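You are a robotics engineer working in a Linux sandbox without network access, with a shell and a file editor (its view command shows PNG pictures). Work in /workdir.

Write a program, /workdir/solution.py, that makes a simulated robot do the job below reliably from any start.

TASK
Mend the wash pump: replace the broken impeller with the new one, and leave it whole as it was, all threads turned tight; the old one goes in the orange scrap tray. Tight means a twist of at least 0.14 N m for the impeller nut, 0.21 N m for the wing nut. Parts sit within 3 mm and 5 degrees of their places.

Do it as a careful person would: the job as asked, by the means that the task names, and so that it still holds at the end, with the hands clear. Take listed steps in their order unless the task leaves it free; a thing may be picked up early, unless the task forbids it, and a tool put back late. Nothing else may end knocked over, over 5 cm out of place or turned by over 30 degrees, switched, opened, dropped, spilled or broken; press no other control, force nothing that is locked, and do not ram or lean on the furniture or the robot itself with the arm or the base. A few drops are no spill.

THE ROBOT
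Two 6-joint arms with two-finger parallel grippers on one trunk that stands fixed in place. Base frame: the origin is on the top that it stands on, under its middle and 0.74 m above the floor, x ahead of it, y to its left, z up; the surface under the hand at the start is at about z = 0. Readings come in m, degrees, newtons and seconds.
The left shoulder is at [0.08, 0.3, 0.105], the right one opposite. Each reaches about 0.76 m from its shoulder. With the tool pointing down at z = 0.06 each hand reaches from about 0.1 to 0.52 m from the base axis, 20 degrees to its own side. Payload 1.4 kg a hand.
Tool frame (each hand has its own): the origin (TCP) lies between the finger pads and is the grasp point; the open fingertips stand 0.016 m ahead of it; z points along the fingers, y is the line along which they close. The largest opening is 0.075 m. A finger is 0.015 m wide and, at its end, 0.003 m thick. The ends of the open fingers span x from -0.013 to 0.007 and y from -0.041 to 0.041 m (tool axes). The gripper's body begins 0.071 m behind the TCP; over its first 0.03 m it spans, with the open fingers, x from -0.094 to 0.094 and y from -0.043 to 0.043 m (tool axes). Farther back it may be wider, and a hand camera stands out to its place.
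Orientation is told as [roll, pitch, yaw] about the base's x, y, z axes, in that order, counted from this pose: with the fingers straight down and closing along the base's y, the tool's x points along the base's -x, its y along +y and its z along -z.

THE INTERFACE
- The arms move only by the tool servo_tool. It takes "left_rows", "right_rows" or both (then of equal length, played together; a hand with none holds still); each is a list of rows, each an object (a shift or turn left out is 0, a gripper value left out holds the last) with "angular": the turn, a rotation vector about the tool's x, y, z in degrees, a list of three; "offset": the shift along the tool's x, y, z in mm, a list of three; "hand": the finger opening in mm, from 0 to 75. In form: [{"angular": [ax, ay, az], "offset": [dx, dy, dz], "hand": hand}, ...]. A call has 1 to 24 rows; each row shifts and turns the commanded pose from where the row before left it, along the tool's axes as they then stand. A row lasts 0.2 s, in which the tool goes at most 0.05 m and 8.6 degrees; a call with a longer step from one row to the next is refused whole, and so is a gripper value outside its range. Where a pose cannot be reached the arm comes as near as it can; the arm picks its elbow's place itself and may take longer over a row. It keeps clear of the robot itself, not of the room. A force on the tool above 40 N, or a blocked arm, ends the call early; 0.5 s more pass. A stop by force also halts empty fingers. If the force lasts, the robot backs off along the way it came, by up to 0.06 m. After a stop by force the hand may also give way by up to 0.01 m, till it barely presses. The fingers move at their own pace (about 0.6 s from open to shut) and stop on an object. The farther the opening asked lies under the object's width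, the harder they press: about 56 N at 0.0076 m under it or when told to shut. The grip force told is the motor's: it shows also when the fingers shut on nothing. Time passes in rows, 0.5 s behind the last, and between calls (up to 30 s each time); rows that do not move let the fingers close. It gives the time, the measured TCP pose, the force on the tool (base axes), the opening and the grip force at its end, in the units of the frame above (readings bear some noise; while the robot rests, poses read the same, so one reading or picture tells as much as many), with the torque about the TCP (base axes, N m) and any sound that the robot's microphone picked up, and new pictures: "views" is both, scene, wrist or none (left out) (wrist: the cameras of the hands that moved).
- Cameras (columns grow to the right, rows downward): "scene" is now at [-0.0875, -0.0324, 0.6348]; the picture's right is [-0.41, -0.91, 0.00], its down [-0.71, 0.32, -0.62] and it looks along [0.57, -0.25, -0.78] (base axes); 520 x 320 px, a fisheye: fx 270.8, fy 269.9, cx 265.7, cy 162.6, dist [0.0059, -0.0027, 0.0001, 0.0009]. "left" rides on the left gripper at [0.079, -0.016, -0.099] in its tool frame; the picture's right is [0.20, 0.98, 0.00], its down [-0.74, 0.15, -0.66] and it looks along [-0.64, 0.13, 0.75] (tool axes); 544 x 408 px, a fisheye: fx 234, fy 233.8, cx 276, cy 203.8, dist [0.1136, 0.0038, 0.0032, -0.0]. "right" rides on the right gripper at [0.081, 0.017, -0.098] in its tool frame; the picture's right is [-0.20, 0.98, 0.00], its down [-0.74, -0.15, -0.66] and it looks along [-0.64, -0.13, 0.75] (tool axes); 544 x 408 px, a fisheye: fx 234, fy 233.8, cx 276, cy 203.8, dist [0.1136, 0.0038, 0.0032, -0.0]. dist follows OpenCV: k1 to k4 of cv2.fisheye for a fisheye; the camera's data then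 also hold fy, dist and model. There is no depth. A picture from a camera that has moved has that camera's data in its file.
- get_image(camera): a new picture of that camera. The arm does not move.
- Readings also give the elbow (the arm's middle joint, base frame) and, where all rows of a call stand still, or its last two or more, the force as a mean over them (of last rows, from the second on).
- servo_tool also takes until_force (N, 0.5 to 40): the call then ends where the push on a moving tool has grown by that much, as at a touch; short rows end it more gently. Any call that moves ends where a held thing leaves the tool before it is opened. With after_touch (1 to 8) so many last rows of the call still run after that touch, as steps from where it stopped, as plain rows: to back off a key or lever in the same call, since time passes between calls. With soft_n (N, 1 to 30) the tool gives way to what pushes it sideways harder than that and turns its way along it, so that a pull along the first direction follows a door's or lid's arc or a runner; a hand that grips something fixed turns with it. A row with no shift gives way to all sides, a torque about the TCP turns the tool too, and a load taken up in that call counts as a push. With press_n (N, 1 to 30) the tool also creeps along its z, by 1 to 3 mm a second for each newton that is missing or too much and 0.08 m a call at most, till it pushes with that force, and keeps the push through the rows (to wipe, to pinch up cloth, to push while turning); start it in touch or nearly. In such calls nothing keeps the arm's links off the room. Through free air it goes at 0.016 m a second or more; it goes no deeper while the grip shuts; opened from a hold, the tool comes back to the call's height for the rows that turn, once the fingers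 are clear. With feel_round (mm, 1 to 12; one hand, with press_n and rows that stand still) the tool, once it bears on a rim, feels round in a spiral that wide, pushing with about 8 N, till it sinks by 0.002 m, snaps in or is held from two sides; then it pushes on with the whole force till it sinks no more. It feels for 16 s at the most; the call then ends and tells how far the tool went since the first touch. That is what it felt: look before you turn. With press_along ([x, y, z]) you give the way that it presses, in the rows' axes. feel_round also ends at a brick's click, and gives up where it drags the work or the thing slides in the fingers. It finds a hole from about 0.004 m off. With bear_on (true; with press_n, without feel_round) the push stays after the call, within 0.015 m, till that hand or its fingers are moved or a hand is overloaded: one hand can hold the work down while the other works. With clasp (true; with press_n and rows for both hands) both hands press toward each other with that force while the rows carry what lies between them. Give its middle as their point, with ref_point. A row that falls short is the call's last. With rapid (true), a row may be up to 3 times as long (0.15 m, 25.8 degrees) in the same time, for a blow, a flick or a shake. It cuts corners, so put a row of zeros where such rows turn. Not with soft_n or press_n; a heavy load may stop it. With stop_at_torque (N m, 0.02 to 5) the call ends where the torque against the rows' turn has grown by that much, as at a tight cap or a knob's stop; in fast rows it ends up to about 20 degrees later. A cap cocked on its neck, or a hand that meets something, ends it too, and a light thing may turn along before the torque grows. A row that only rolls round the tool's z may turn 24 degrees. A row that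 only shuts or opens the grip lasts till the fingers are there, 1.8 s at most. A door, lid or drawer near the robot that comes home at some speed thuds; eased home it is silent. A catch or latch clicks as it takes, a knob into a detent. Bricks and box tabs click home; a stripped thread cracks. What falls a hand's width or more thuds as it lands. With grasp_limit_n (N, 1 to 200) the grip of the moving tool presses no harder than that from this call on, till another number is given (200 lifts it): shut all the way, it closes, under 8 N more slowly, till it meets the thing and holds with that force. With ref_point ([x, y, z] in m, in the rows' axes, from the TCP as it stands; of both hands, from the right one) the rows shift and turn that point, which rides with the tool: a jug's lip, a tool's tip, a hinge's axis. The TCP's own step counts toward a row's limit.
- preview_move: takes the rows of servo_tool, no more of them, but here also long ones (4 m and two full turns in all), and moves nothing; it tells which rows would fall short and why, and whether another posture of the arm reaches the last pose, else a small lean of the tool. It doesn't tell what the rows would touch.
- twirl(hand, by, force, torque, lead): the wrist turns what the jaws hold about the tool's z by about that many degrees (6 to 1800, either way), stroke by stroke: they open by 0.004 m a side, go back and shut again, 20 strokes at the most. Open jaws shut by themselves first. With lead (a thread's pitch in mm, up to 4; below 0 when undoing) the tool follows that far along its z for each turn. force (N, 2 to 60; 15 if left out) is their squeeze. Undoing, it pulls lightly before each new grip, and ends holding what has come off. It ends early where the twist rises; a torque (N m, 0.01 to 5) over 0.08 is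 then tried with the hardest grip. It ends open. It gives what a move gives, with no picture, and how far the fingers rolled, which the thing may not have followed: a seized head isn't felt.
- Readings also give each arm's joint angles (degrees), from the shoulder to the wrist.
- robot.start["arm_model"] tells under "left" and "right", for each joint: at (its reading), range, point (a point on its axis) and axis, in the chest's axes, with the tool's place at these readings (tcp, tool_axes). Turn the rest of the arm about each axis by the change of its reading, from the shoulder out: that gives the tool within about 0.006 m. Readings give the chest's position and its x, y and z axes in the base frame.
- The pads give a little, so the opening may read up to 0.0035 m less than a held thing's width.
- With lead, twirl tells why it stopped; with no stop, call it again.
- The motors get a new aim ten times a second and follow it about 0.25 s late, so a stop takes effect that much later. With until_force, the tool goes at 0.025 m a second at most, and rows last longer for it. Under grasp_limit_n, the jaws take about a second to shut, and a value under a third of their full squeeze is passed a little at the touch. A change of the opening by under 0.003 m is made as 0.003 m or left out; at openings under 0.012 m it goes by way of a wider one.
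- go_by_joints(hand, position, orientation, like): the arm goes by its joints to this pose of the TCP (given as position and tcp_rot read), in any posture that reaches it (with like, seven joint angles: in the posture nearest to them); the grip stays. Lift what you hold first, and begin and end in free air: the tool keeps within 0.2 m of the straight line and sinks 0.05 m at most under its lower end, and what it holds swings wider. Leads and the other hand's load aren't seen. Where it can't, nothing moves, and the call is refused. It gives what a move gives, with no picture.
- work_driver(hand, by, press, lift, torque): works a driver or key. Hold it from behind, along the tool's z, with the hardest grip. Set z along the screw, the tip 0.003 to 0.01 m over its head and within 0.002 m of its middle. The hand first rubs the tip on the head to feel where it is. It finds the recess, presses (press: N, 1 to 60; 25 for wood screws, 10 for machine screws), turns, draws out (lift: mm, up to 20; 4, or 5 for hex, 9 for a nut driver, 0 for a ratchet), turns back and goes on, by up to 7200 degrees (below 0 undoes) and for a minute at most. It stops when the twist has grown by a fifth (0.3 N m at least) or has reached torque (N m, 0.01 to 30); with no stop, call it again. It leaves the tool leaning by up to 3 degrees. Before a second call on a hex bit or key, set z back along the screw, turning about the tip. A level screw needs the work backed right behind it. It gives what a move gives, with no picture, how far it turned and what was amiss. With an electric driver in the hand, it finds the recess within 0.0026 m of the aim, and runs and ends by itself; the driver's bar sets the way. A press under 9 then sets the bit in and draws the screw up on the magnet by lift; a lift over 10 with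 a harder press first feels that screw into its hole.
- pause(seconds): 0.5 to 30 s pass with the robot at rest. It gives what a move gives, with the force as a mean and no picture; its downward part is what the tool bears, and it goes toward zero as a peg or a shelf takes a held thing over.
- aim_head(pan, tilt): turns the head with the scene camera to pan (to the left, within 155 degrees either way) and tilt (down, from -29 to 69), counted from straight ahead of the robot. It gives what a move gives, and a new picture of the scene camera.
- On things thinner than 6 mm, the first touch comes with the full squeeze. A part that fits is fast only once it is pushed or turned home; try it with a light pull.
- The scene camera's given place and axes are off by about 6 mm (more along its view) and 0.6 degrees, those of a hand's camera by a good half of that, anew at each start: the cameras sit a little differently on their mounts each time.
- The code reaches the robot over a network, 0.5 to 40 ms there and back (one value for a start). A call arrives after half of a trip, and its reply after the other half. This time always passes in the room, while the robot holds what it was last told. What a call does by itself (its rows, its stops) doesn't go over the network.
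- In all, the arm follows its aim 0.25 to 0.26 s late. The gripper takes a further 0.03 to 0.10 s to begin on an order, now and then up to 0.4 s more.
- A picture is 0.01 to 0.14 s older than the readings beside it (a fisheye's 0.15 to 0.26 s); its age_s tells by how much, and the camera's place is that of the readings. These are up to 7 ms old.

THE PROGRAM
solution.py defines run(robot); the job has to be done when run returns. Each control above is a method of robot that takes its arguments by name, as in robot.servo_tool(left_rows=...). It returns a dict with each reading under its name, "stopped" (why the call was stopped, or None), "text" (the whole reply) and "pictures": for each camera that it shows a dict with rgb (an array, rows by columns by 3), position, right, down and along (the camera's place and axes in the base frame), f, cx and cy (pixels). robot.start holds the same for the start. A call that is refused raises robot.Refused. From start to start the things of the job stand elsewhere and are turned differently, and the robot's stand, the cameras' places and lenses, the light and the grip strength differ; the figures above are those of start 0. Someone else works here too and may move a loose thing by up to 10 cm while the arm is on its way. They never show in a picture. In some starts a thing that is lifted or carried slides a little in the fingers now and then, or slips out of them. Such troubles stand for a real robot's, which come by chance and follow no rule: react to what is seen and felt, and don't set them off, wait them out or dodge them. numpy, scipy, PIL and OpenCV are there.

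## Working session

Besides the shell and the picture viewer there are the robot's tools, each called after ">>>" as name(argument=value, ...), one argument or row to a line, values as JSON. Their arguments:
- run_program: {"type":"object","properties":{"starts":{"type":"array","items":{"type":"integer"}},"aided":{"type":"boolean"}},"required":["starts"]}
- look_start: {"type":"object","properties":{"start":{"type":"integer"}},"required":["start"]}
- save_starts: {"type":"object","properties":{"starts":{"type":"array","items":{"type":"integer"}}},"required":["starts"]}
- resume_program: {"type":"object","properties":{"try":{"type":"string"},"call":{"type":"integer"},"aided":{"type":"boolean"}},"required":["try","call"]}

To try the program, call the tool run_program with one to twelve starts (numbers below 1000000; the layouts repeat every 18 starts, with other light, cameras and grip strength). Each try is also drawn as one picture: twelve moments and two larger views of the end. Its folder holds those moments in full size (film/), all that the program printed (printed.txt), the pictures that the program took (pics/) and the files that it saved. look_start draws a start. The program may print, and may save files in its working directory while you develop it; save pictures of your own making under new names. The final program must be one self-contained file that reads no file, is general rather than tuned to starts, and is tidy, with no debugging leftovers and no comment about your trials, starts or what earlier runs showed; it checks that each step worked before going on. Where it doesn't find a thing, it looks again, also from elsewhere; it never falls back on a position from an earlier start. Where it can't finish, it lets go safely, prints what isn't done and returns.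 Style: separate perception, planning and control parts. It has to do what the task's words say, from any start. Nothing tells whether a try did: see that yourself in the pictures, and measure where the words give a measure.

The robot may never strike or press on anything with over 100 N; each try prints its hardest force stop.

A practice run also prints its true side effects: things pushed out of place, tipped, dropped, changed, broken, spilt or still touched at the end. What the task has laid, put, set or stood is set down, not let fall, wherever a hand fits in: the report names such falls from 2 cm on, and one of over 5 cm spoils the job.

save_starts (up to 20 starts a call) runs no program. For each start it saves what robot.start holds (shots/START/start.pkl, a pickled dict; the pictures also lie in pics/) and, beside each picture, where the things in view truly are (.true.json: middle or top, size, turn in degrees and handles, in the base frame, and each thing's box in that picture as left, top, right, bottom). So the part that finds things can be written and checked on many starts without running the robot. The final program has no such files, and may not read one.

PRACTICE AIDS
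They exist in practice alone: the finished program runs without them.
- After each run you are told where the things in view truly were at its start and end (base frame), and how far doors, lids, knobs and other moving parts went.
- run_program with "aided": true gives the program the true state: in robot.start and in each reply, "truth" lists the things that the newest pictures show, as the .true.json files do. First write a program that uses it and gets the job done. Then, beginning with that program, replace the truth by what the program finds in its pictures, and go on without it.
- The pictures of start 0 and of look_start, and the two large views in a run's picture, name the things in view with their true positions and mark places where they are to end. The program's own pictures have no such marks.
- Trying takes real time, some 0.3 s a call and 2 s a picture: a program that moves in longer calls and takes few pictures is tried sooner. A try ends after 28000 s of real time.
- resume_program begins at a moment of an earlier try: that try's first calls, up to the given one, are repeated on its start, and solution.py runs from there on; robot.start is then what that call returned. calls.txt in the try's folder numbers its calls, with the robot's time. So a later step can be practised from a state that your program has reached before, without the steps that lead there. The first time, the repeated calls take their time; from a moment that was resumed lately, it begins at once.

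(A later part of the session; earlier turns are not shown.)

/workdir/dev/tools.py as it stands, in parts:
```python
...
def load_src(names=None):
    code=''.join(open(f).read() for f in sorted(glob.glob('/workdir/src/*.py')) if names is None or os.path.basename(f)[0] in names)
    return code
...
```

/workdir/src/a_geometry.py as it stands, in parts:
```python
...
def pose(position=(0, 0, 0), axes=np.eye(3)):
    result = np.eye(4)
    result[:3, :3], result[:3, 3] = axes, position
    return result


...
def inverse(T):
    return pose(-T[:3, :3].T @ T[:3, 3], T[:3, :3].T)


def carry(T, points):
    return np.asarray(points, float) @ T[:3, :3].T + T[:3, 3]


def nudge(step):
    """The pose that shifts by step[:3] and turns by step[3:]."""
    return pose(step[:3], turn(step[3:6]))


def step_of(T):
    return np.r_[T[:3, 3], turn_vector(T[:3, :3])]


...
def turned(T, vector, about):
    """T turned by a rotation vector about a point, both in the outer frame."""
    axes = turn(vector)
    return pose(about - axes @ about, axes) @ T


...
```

View /workdir/v/a.png

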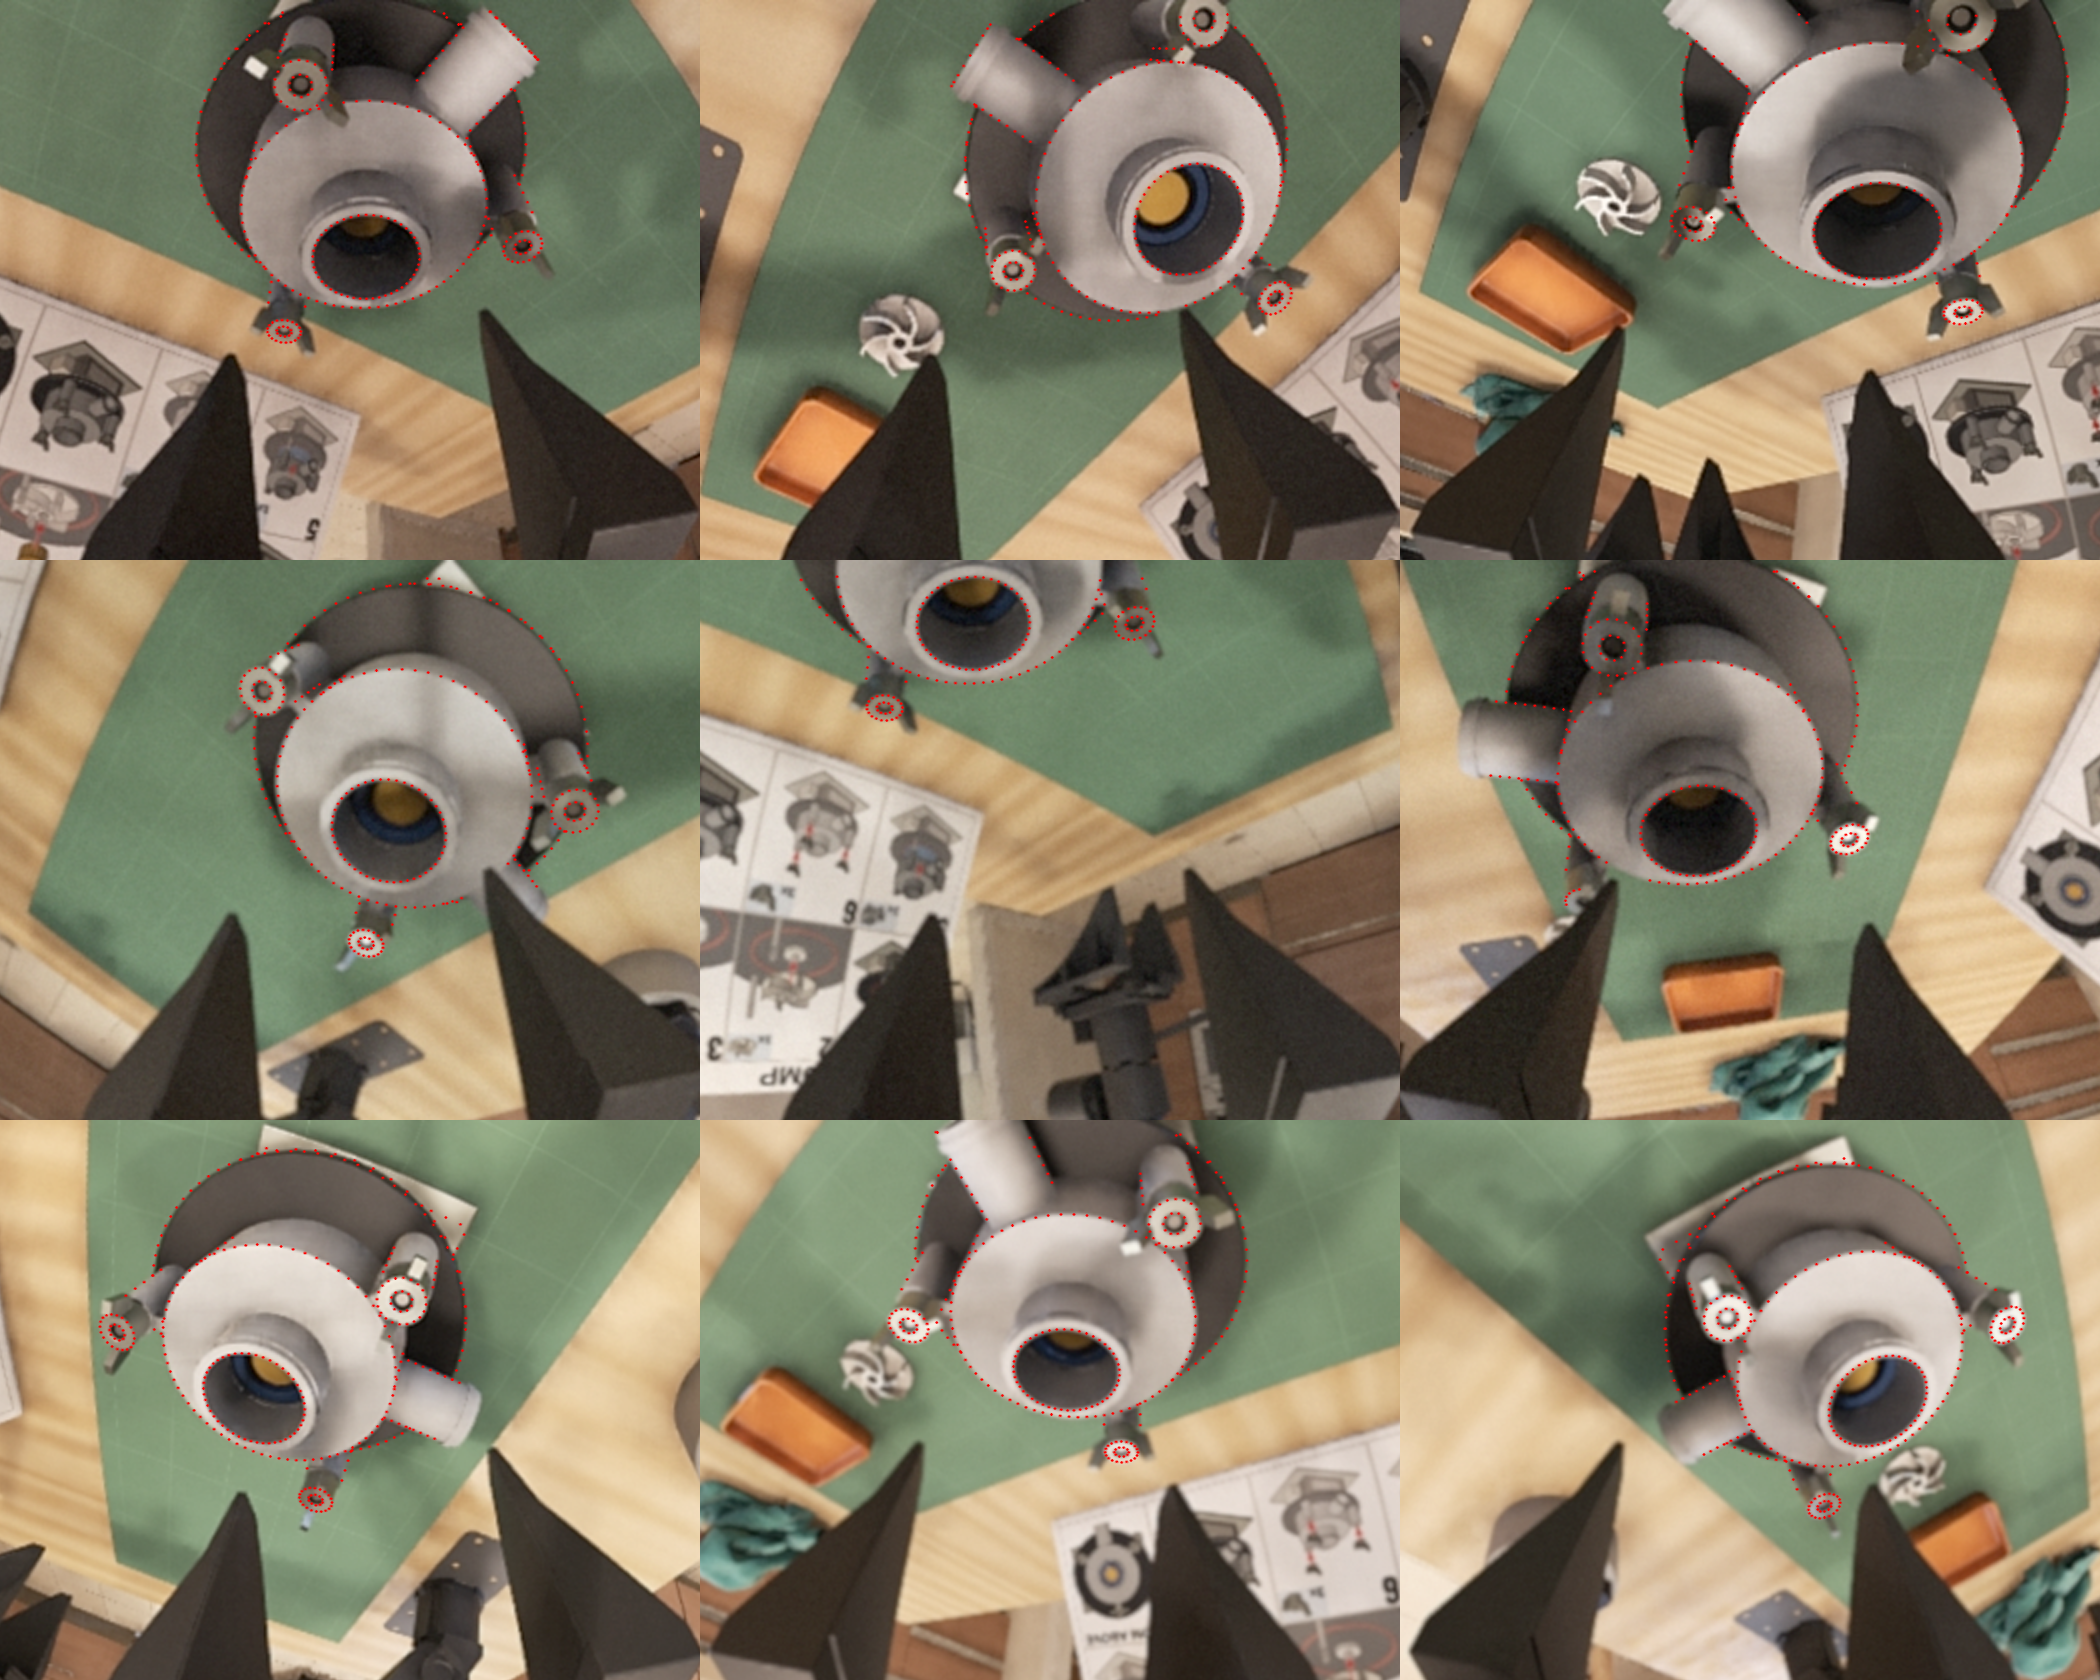

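```bash
cd /workdir; cat > /tmp/k.py <<'E'
import sys; sys.path.insert(0,'dev')
from tools import *
exec(load_src('abd')); np.set_printoptions(precision=2,suppress=True,linewidth=170)
D=pickle.load(open('/tmp/cal.pkl','rb'))
IDX=[0,1,3,4,5,6]
def chain(m,q,dq=np.zeros(6)):
    T=np.eye(4); ax=[]
    for k,i in enumerate(IDX):
        a=np.array(m['axis'][i]); a/=np.linalg.norm(a); p=np.array(m['point'][i])*1000+[0,0,105]
        ax.append((carry(T,p),T[:3,:3]@a)); T=T@turned(np.eye(4),a*(q[i]+dq[k]-m['at'][i]),p)
    u,_,vt=np.linalg.svd(np.array(m['tool_axes']).T)
    return T@pose(np.array(m['tcp'])*1000+[0,0,105],u@vt),ax
def torque(m,q):
    T,ax=chain(m,q)
    masses=[((ax[1][0]+ax[2][0])/2,1.2,2),((ax[2][0]+ax[3][0])/2,1.0,3),(ax[4][0],.45,4),(carry(T,(-44,0,-110)),.8,6)]
    return np.array([sum(np.cross((c-p)/1000,[0,0,-9.81*w])@a for c,w,n in masses if n>k) for k,(p,a) in enumerate(ax)])
for run in (0,1,5):
  st=pickle.load(open(f'shots/{run}/start.pkl','rb'))
  for side in ('right','left'):
    m=st['arm_model'][side]; ds=[d for d in D if d['run']==run and d['side']==side and d['sup']>.62]
    e=np.array([step_of(inverse(chain(m,d['q'])[0])@d['tool']) for d in ds]); print(run,side,len(ds),'fk-vs-read',e.mean(0),e.std(0))
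    mount0=[inverse(d['tool'])@d['given'] for d in ds]; M0=mount0[0]@nudge(np.mean([step_of(inverse(mount0[0])@M) for M in mount0],0))
    tq=[torque(m,d['q']) for d in ds]
    for mode in (0,1):
        def res(x):
            out=[]
            for d,t in zip(ds,tq):
                dq=x[:6].copy()
                if mode: dq[1:4]+=x[15:18]*t[1:4]
                flange=d['given']@inverse(M0)
                tool=chain(m,d['q'],dq)[0]@inverse(chain(m,d['q'])[0])@flange
                tool2=d['P']@nudge([x[12],x[13],0,0,0,x[14]])@inverse(d['T'])@inverse(nudge(x[6:12])@M0)
                out.append(step_of(inverse(tool)@tool2))
            return np.array(out)
        sig=np.r_[[3]*6,4,4,4,.4,.4,.4,.5,.5,.4,1,1,1]
        r=least_squares(lambda x:np.r_[(res(x)/[.3,.3,.3,.15,.15,.1]).ravel(),x/sig],np.zeros(18),loss='soft_l1')
        print('  dq',r.x[:6],'mount',r.x[6:12],'P',r.x[12:15],'c',r.x[15:],'rms',res(r.x).std(0))
E
python3 /tmp/k.py
```

```text
0 right 14 fk-vs-read [ 0.03 -0.02 -0.09  0.02  0.01  0.  ] [0.21 0.19 0.15 0.04 0.04 0.04]
  dq [-0.15  0.49  0.34  1.05  1.67 -3.22] mount [-2.33 -0.54 -6.19  0.1   0.03 -0.02] P [-1.92 -3.91  0.04] c [0. 0. 0.] rms [0.72 0.58 0.65 0.15 0.13 0.14]
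  dq [-0.12  0.92 -1.57  1.57  1.67 -3.23] mount [-2.46 -0.56 -1.36  0.11 -0.01 -0.02] P [-1.32 -3.36  0.07] c [-0.08  0.15  1.08] rms [0.53 0.52 0.61 0.14 0.21 0.13]
0 left 14 fk-vs-read [0.12 0.01 0.09 0.   0.01 0.  ] [0.26 0.17 0.26 0.04 0.07 0.04]
  dq [ 1.43 -0.05  0.53 -2.17 -0.28 -0.6 ] mount [ 4.18  1.19 -3.71  0.31 -0.19 -0.03] P [ 0.46 -4.03 -1.49] c [0. 0. 0.] rms [0.66 0.49 0.8  0.14 0.1  0.14]
  dq [ 1.33 -0.91  1.42 -2.12 -0.3  -0.7 ] mount [ 3.9   1.09 -1.28  0.33 -0.22 -0.03] P [ 0.45 -2.42 -1.5 ] c [ 0.05 -0.17  0.51] rms [0.67 0.55 0.78 0.12 0.12 0.14]
1 right 14 fk-vs-read [ 0.03  0.04 -0.1  -0.    0.01 -0.02] [0.24 0.19 0.16 0.05 0.03 0.04]
  dq [ 1.41 -0.35  1.52 -2.95 -0.48 -0.02] mount [-2.22 -1.88 -7.57  0.07 -0.1   0.04] P [1.03 4.79 1.89] c [0. 0. 0.] rms [0.35 0.88 0.72 0.19 0.09 0.19]
  dq [ 1.15 -1.94  2.18 -2.96 -0.55 -0.2 ] mount [-2.55 -1.77 -5.87  0.05 -0.1   0.  ] P [0.95 1.79 1.85] c [ 0.15 -0.05  0.44] rms [0.44 0.93 0.53 0.17 0.08 0.19]
1 left 14 fk-vs-read [ 0.17  0.07  0.09 -0.01  0.05 -0.03] [0.19 0.15 0.19 0.05 0.04 0.04]
  dq [ 0.96 -0.07  0.36 -3.89 -1.15 -2.5 ] mount [ 0.85  2.42 -3.95 -0.2  -0.04  0.03] P [11.94 -0.36 -1.91] c [0. 0. 0.] rms [0.5  0.59 0.46 0.13 0.11 0.13]
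  dq [ 1.17 -0.9   1.57 -4.03 -1.15 -2.5 ] mount [ 0.65  2.43 -3.61 -0.2  -0.06  0.03] P [ 9.74 -0.36 -2.13] c [ 0.07 -0.17  0.25] rms [0.58 0.58 0.42 0.12 0.11 0.13]
5 right 14 fk-vs-read [-0.03 -0.02 -0.07 -0.   -0.01 -0.02] [0.14 0.18 0.23 0.04 0.05 0.04]
  dq [ 0.    0.3   1.69 -0.42  0.96 -1.34] mount [ 5.02 -2.74 -6.57  0.   -0.18  0.01] P [-0.3  -1.37  0.04] c [0. 0. 0.] rms [0.37 0.86 0.69 0.16 0.08 0.2 ]
  dq [ 0.    0.3   0.29 -0.04  0.96 -1.3 ] mount [ 4.88 -2.75 -4.08 -0.   -0.19  0.01] P [-0.32 -1.44  0.01] c [-0.01  0.19  0.28] rms [0.35 0.86 0.69 0.16 0.09 0.2 ]
5 left 12 fk-vs-read [-0.08 -0.03 -0.09  0.01 -0.01  0.01] [0.16 0.17 0.21 0.06 0.05 0.04]
  dq [-0.34 -0.26  0.3  -1.84 -1.25  3.73] mount [ 1.48  0.75 -4.2  -0.54 -0.12 -0.06] P [ 7.9  -0.43 -0.78] c [0. 0. 0.] rms [0.38 0.23 0.59 0.15 0.09 0.14]
  dq [ 0.12 -1.49  2.42 -2.46 -1.26  3.75] mount [ 1.12  0.71 -6.81 -0.58 -0.12 -0.06] P [ 3.89 -0.41 -1.22] c [ 0.13 -0.2   0.09] rms [0.54 0.19 0.48 0.16 0.08 0.14]
```

```bash
cd /workdir; ls -la . src dev runs v | head -120; cat src/a_geometry.py
```

```text
.:
total 48
drwxr-xr-x  9 agent agent 4096 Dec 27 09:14 .
drwxr-xr-x 22 root  root  4096 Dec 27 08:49 ..
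drwxr-xr-x  2 agent agent 4096 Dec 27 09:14 dev
-rw-r--r--  1 agent agent 1537 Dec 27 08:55 kin.py
-rw-r--r--  1 agent agent  761 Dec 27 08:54 montage.py
drwxr-xr-x  2 agent agent 4096 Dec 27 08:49 pics
drwxr-xr-x  7 agent agent 4096 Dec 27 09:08 runs
drwxr-xr-x 20 agent agent 4096 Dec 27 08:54 shots
-rw-r--r--  1 agent agent 3414 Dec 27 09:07 solution.py
drwxr-xr-x  2 agent agent 4096 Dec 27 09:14 src
drwxr-xr-x  3 agent agent 4096 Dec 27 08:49 start0
drwxr-xr-x  2 agent agent 4096 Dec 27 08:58 v

dev:
total 32
drwxr-xr-x 2 agent agent 4096 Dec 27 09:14 .
drwxr-xr-x 9 agent agent 4096 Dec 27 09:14 ..
-rw-r--r-- 1 agent agent 2197 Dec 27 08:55 base0.py
-rw-r--r-- 1 agent agent 1657 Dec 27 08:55 t1.py
-rw-r--r-- 1 agent agent 1895 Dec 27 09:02 t2.py
-rw-r--r-- 1 agent agent 1217 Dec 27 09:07 t3.py
-rw-r--r-- 1 agent agent 2880 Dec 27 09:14 tools.py
-rw-r--r-- 1 agent agent 3506 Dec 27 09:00 vis0.py

runs:
total 28
drwxr-xr-x 7 agent agent 4096 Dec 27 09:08 .
drwxr-xr-x 9 agent agent 4096 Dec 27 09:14 ..
drwxr-xr-x 4 agent agent 4096 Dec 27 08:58 002_start0
drwxr-xr-x 4 agent agent 4096 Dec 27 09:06 003_start0
drwxr-xr-x 4 agent agent 4096 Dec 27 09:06 003_start1
drwxr-xr-x 4 agent agent 4096 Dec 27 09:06 003_start5
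drwxr-xr-x 4 agent agent 4096 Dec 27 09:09 004_start1

src:
total 32
drwxr-xr-x 2 agent agent 4096 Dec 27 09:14 .
drwxr-xr-x 9 agent agent 4096 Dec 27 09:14 ..
-rw-r--r-- 1 agent agent 2411 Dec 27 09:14 a_geometry.py
-rw-r--r-- 1 agent agent 5930 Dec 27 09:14 b_shapes.py
-rw-r--r-- 1 agent agent 9122 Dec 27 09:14 d_vision.py

v:
total 12720
drwxr-xr-x 2 agent agent    4096 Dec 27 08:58 .
drwxr-xr-x 9 agent agent    4096 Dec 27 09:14 ..
-rw-r--r-- 1 agent agent 4292068 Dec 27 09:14 a.png
-rw-r--r-- 1 agent agent  993676 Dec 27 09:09 b.png
-rw-r--r-- 1 agent agent 1502250 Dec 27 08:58 c.png
-rw-r--r-- 1 agent agent 3164994 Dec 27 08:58 m.png
-rw-r--r-- 1 agent agent 3058600 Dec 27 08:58 m2.png
import cv2
import numpy as np
from scipy.optimize import least_squares
from scipy.spatial import ConvexHull
from scipy.spatial.transform import Rotation

# ======================================================================================
# Geometry. Lengths are mm, angles degrees, poses 4 x 4 matrices.
# ======================================================================================

UP = np.array([0.0, 0.0, 1.0])
TOOL_DOWN = np.diag([-1.0, 1.0, -1.0])


def turn(vector):
    return cv2.Rodrigues(np.radians(np.asarray(vector, float)))[0]


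def turn_vector(matrix):
    return Rotation.from_matrix(matrix).as_rotvec(degrees=True)


def pose(position=(0, 0, 0), axes=np.eye(3)):
    result = np.eye(4)
    result[:3, :3], result[:3, 3] = axes, position
    return result


def upright(x, y, z, yaw=0.0):
    return pose((x, y, z), turn((0, 0, yaw)))


def inverse(T):
    return pose(-T[:3, :3].T @ T[:3, 3], T[:3, :3].T)


def carry(T, points):
    return np.asarray(points, float) @ T[:3, :3].T + T[:3, 3]


def nudge(step):
    """The pose that shifts by step[:3] and turns by step[3:]."""
    return pose(step[:3], turn(step[3:6]))


def step_of(T):
    return np.r_[T[:3, 3], turn_vector(T[:3, :3])]


def shifted(T, shift):
    return pose(shift) @ T


def turned(T, vector, about):
    """T turned by a rotation vector about a point, both in the outer frame."""
    axes = turn(vector)
    return pose(about - axes @ about, axes) @ T


def adjoint(T):
    """Maps a small step in the inner frame of T to the same step in its outer frame."""
    result = np.zeros((6, 6))
    result[:3, :3] = result[3:, 3:] = T[:3, :3]
    result[:3, 3:] = np.radians(np.cross(T[:3, 3], T[:3, :3].T).T)
    return result


def spread(sigmas, frame=np.eye(4)):
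    """The covariance, in the outer frame, of independent errors in the axes of `frame`."""
    scaled = adjoint(frame) * np.asarray(sigmas, float)
    return scaled @ scaled.T


def heading(vector):
    return np.degrees(np.arctan2(vector[1], vector[0]))


def direction(angle):
    return np.array([np.cos(np.radians(angle)), np.sin(np.radians(angle)), 0.0])


def yaw_of(T):
    return heading(T[:3, 0])


def tilt_of(T):
    return np.degrees(np.arccos(np.clip(T[2, 2], -1, 1)))


def wrap(angle, period=360.0):
    return (angle + period / 2) % period - period / 2


def flat_distance(a, b):
    return np.hypot(a[0] - b[0], a[1] - b[1])
```

```bash
cd /workdir; cat src/b_shapes.py; cat src/d_vision.py
```

```text
# ======================================================================================
# Perception: shapes. A shape has edges to be looked for and solids that hide edges.
# ======================================================================================

class Tube:
    """A round solid along the z of `frame`, with or without a bore."""

    def __init__(self, frame, radius, low, high, bore=0.0):
        self.frame, self.radius, self.low, self.high, self.bore = frame, radius, low, high, bore

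    def moved(self, T):
        return Tube(T @ self.frame, self.radius, self.low, self.high, self.bore)

    def hides(self, points, eye):
        back = inverse(self.frame)
        start = carry(back, points)
        ray = carry(back, eye) - start
        length = np.linalg.norm(ray, axis=1)
        ray /= length[:, None]
        rise = np.where(np.abs(ray[:, 2]) < 1e-9, 1e-9, ray[:, 2])
        ends = (self.low - start[:, 2]) / rise, (self.high - start[:, 2]) / rise
        near, far = np.maximum(np.minimum(*ends), 0), np.minimum(np.maximum(*ends), length)
        a = (ray[:, :2] ** 2).sum(1) + 1e-12
        b = (start[:, :2] * ray[:, :2]).sum(1)
        c = (start[:, :2] ** 2).sum(1)

        def inside(radius):
            root = np.sqrt(np.maximum(b * b - a * (c - radius ** 2), 0))
            return np.maximum(np.minimum((root - b) / a, far) - np.maximum((-root - b) / a, near), 0)

        return inside(self.radius - 0.15) - (inside(self.bore + 0.15) if self.bore else 0) > 0.3

    def distance(self, points):
        local = carry(inverse(self.frame), points)
        radial = np.hypot(local[:, 0], local[:, 1])
        out = np.maximum(radial - self.radius, self.bore - radial if self.bore else -np.inf)
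        over = np.maximum(local[:, 2] - self.high, self.low - local[:, 2])
        return np.hypot(np.maximum(out, 0), np.maximum(over, 0)) + np.minimum(np.maximum(out, over), 0)


class Block:
    """A convex solid, given by its faces as rows of outward normal and offset."""

    def __init__(self, faces):
        self.faces = faces

    @classmethod
    def around(cls, corners, margin=0.0):
        return cls(np.unique(ConvexHull(corners).equations.round(6), axis=0) - [0, 0, 0, margin])

    def moved(self, T):
        return Block(self.faces @ inverse(T))

    def hides(self, points, eye):
        start = points @ self.faces[:, :3].T + self.faces[:, 3] + 0.15
        rate = (eye - points) @ self.faces[:, :3].T
        rate = np.where(np.abs(rate) < 1e-9, 1e-9, rate)
        cross = -start / rate
        near = np.where(rate < 0, cross, 0).max(1)
        far = np.where(rate > 0, cross, 1).min(1)
        return (far - near) * np.linalg.norm(eye - points, axis=1) > 0.3

    def distance(self, points):
        return (points @ self.faces[:, :3].T + self.faces[:, 3]).max(1)


def box_corners(xs, ys, zs):
    return np.array([(x, y, z) for x in xs for y in ys for z in zs], float)


class Shape:
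    """Edge points carry a sign: +1 if their left side (a ring's inside) is the brighter."""

    def __init__(self):
        self.edges = np.zeros((0, 7))
        self.barrels, self.solids = [], []

    def _append(self, points, tangents, sign):
        tangents = np.broadcast_to(tangents, points.shape)
        self.edges = np.vstack([self.edges, np.c_[points, tangents, np.full(len(points), sign)]])
        return self

    def ring(self, radius, z, count, sign=0, frame=np.eye(4)):
        angles = np.linspace(0, 2 * np.pi, count, endpoint=False)
        cos, sin, flat = np.cos(angles), np.sin(angles), np.zeros(count)
        points = carry(frame, np.c_[radius * cos, radius * sin, flat + z])
        return self._append(points, np.c_[-sin, cos, flat] @ frame[:3, :3].T, sign)

    def line(self, a, b, count, sign=0):
        a, b = np.asarray(a, float), np.asarray(b, float)
        points = a + (b - a) * ((np.arange(count) + 0.5) / count)[:, None]
        return self._append(points, (b - a) / np.linalg.norm(b - a), sign)

    def outline(self, corners, count, sign=0):
        for a, b in zip(corners, np.roll(corners, -1, axis=0)):
            self.line(a, b, count, sign)
        return self

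    def tube(self, radius, low, high, count=0, bore=0.0, frame=np.eye(4)):
        """A round solid; with a count, its two flanks as seen are edges too."""
        self.solids.append(Tube(frame, radius, low, high, bore))
        if count:
            self.barrels.append((self.solids[-1], count))
        return self

    def block(self, corners, margin=0.0):
        self.solids.append(Block.around(corners, margin))
        return self

    def add(self, other, T=np.eye(4), edges=True):
        self.solids += [solid.moved(T) for solid in other.solids]
        if edges:
            self._append(carry(T, other.edges[:, :3]), other.edges[:, 3:6] @ T[:3, :3].T, other.edges[:, 6])
            self.barrels += [(tube.moved(T), count) for tube, count in other.barrels]
        return self

    def edges_from(self, eye):
        rows = [self.edges]
        for tube, count in self.barrels:
            local = carry(inverse(tube.frame), eye)
            swing = np.degrees(np.arccos(min(tube.radius / max(np.hypot(*local[:2]), 1e-6), 1)))
            heights = tube.low + (tube.high - tube.low) * (np.arange(count) + 0.5) / count
            for side in (-1, 1):
                points = tube.radius * direction(heading(local) + side * swing) + heights[:, None] * UP
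                axis = np.tile(tube.frame[:3, 2], (count, 1))
                rows.append(np.c_[carry(tube.frame, points), axis, np.zeros(count)])
        return np.vstack(rows)

    def hides(self, points, eye):
        hidden = np.zeros(len(points), bool)
        for solid in self.solids:
            hidden |= solid.hides(points, eye)
        return hidden

    def distance(self, points):
        return np.min([solid.distance(points) for solid in self.solids] + [np.full(len(points), 1e3)], axis=0)


# ======================================================================================
# Perception: pictures, and fitting shapes to them
# ======================================================================================

class View:
    """A fisheye picture. `place` is the camera's pose; it starts as the robot gives it."""

    def __init__(self, picture):
        left, _, right = np.linalg.svd(np.array([picture[k] for k in ('right', 'down', 'along')], float).T)
        self.given = pose(np.array(picture['position']) * 1000, left @ right)
        self.place = self.given
        self.focal = np.array([picture['f'], picture.get('fy', picture['f'])])
        self.centre = np.array([picture['cx'], picture['cy']])
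        self.warp = np.r_[np.array(picture.get('dist', np.zeros(4)))[::-1], 1.0]
        self.rgb = np.asarray(picture['rgb'])[..., :3]
        self.smooth = cv2.GaussianBlur(self.rgb.astype(np.float32), (0, 0), 0.7)
        self.size = np.array(self.rgb.shape[1::-1])
        self._strength = None

    def project(self, points):
        """Pixels of points in the camera's frame."""
        radial = np.hypot(points[..., 0], points[..., 1]) + 1e-12
        angle = np.arctan2(radial, points[..., 2])
        scale = angle * np.polyval(self.warp, angle ** 2) / radial
        return points[..., :2] * scale[..., None] * self.focal + self.centre

    def pixels(self, points):
        return self.project(carry(inverse(self.place), points))

    def rays(self, pixels):
        """Unit rays through pixels, in the camera's frame."""
        offset = (np.asarray(pixels, float) - self.centre) / self.focal
        radial = np.linalg.norm(offset, axis=-1) + 1e-12
        angles = np.linspace(0, 1.7, 600)
        angle = np.interp(radial, angles * np.polyval(self.warp, angles ** 2), angles)
        return np.concatenate([offset * (np.sin(angle) / radial)[..., None], np.cos(angle)[..., None]], -1)

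    def at_height(self, pixels, z):
        rays = self.rays(pixels) @ self.place[:3, :3].T
        reach = (z - self.place[2, 3]) / np.minimum(rays[..., 2], -1e-6)
        return self.place[:3, 3] + rays * reach[..., None]

    def shows(self, pixels, margin=5):
        inside = ((pixels > margin) & (pixels < self.size - 1 - margin)).all(-1)
        return inside & (np.linalg.norm(pixels - self.centre, axis=-1) < 0.515 * self.size[0])

    def colours(self, pixels):
        pixels = np.asarray(pixels, np.float32)
        grid = pixels.reshape(len(pixels), -1, 2)
        values = cv2.remap(self.smooth, grid[..., 0], grid[..., 1], cv2.INTER_LINEAR,
                           borderMode=cv2.BORDER_REPLICATE)
        return values.reshape(pixels.shape[:-1] + (3,))

    def strength(self):
        """For each of eight normal directions, a map of how clear an edge is near each pixel."""
        if self._strength is None:
            level = cv2.GaussianBlur(self.smooth.mean(2), (0, 0), 2)[..., None] + 15
            across = cv2.Sobel(self.smooth, cv2.CV_32F, 1, 0, scale=0.125) / level
            down = cv2.Sobel(self.smooth, cv2.CV_32F, 0, 1, scale=0.125) / level
            total = np.sqrt((across ** 2 + down ** 2).sum(2)) + 1e-6
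            maps = []
            for angle in np.arange(8) * np.pi / 8:
                part = np.sqrt(((across * np.cos(angle) + down * np.sin(angle)) ** 2).sum(2))
                clear = (part / total) ** 6 * total ** 2 / (total ** 2 + 0.08 ** 2)
                maps.append(cv2.GaussianBlur(clear.astype(np.float32), (0, 0), 1.2))
            self._strength = np.array(maps)
        return self._strength


class Fit:
    """A shape's pose in the camera's frame, with the share of its visible edges that were found."""

    def __init__(self, T, support, count, information):
        self.T, self.support, self.count, self.information = T, support, count, information


class Fitter:
    """Lays a shape's edges on a picture's. Poses are in the camera's frame."""

    NOISE = 0.6
    FAINTEST = 0.035

    def __init__(self, view, shape, guess, covariance, screen=None):
        self.view, self.shape, self.guess, self.screen = view, shape, guess, screen or Shape()
        self.covariance = covariance
        self.prior = np.linalg.inv(covariance)

    def visible(self, T):
        eye = inverse(T)[:3, 3]
        edges = self.shape.edges_from(eye)
        edges = edges[self.view.shows(self.view.project(carry(T, edges[:, :3])))]
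        edges = edges[~self.screen.hides(carry(T, edges[:, :3]), np.zeros(3))]
        return edges[~self.shape.hides(edges[:, :3], eye)]

    def lay(self, edges, T):
        """The edges' pixels and normals."""
        pixels = self.view.project(carry(T, edges[:, :3]))
        along = self.view.project(carry(T, edges[:, :3] + 0.2 * edges[:, 3:6])) - pixels
        along /= np.linalg.norm(along, axis=1)[:, None] + 1e-12
        return pixels, np.c_[along[:, 1], -along[:, 0]]

    def rates(self, edges, T):
        """How each edge's pixel moves with each of the six parts of a step."""
        pixels = self.view.project(carry(T, edges[:, :3]))
        moved = np.array([carry(T @ nudge(step), edges[:, :3]) for step in 0.01 * np.eye(6)])
        return (self.view.project(moved) - pixels).transpose(1, 2, 0) / 0.01

    def search(self, pixels, normals, signs, reach):
        """How far along each normal the clearest edge lies, and whether there is one."""
        steps = np.arange(-reach - 1.5, reach + 1.51, 0.5)
        along = normals[:, ::-1] * [-1, 1]
        line = pixels[:, None] + steps[None, :, None] * normals[:, None]
        profile = sum(self.view.colours(line + side * along[:, None]) for side in (-1.2, 0, 1.2)) / 3
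        slope = profile[:, 4:] - profile[:, :-4]
        slope = slope / (2 * profile.mean((1, 2))[:, None, None] + 30)
        size = np.linalg.norm(slope, axis=2)
        size = np.where(slope.sum(2) * signs[:, None] < 0, 0, size)
        steps = steps[2:-2][1:-1]
        before, here, after = size[:, :-2], size[:, 1:-1], size[:, 2:]
        peaks = np.where((here >= before) & (here >= after), here, 0)
        best = np.argmax(np.sqrt(peaks) * np.exp(-0.5 * (steps / reach) ** 2), axis=1)
        a, b, c, peak = (values[np.arange(len(pixels)), best] for values in (before, here, after, peaks))
        offset = steps[best] + 0.25 * np.clip((a - c) / (a - 2 * b + c - 1e-9), -1, 1)
        return offset, np.where(peak > self.FAINTEST, peak / (peak + 0.05), 0)

    def refine(self, T, reaches=(4, 3, 2, 1.5, 1.5)):
        support, edges, information = 0.0, [], np.zeros((6, 6))
        for number, reach in enumerate(reaches):
            if number % 2 == 0:
                edges = self.visible(T)
            if len(edges) < 8:
                return Fit(T, 0.0, 0, information)
            pixels, normals = self.lay(edges, T)
            offset, clear = self.search(pixels, normals, edges[:, 6], reach)
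            slope = np.einsum('nij,ni->nj', self.rates(edges, T), normals)
            astray = step_of(inverse(self.guess) @ T)
            step = np.zeros(6)
            for width in (reach, reach / 2, reach / 3.5, reach / 3.5):
                weight = clear / (1 + ((offset - slope @ step) / width) ** 2) ** 2 / self.NOISE ** 2
                information = slope.T @ (slope * weight[:, None])
                step = np.linalg.solve(information + self.prior, slope.T @ (weight * offset) - self.prior @ astray)
            T = T @ nudge(step)
            support = np.mean((clear > 0) * np.exp(-0.5 * ((offset - slope @ step) / 0.6) ** 2))
        return Fit(T, support, len(edges), information)

    def starts(self, number):
        """Poses that put the shape where the picture has edges like its own."""
        edges = self.visible(self.guess)
        if len(edges) < 8:
            return []
        pixels, normals = self.lay(edges, self.guess)
        rates = self.rates(edges, self.guess)
        mean_rate = rates.mean(0)
        wander = mean_rate @ self.covariance @ mean_rate.T + np.eye(2)
        reach = np.minimum(3 * np.sqrt(np.diag(wander)) + 2, 90).astype(int)
        maps = np.pad(self.view.strength(), ((0, 0), (91, 91), (91, 91)))
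        bins = np.round(np.arctan2(normals[:, 1], normals[:, 0]) * 8 / np.pi).astype(int) % 8
        score = np.zeros(2 * reach[::-1] + 1, np.float32)
        for (u, v), index in zip(np.round(pixels).astype(int) + 91 - reach, bins):
            score += maps[index, v:v + score.shape[0], u:u + score.shape[1]]
        rows, columns = np.nonzero(score >= cv2.dilate(score, np.ones((5, 5))))
        order = np.argsort(-score[rows, columns])[:number]
        gain = self.covariance @ mean_rate.T @ np.linalg.inv(wander)
        return [self.guess @ nudge(gain @ (np.array([columns[i], rows[i]]) - reach)) for i in order]

    def merit(self, fit):
        astray = step_of(inverse(self.guess) @ fit.T)
        return fit.support - 0.004 * astray @ self.prior @ astray

    def best(self, number=3):
        fits = [self.refine(self.guess, (3, 2, 1.5, 1.5))]
        fits += [self.refine(T, (6, 5, 4, 3, 2, 1.5, 1.5)) for T in self.starts(number)]
        return max(fits, key=self.merit)
```

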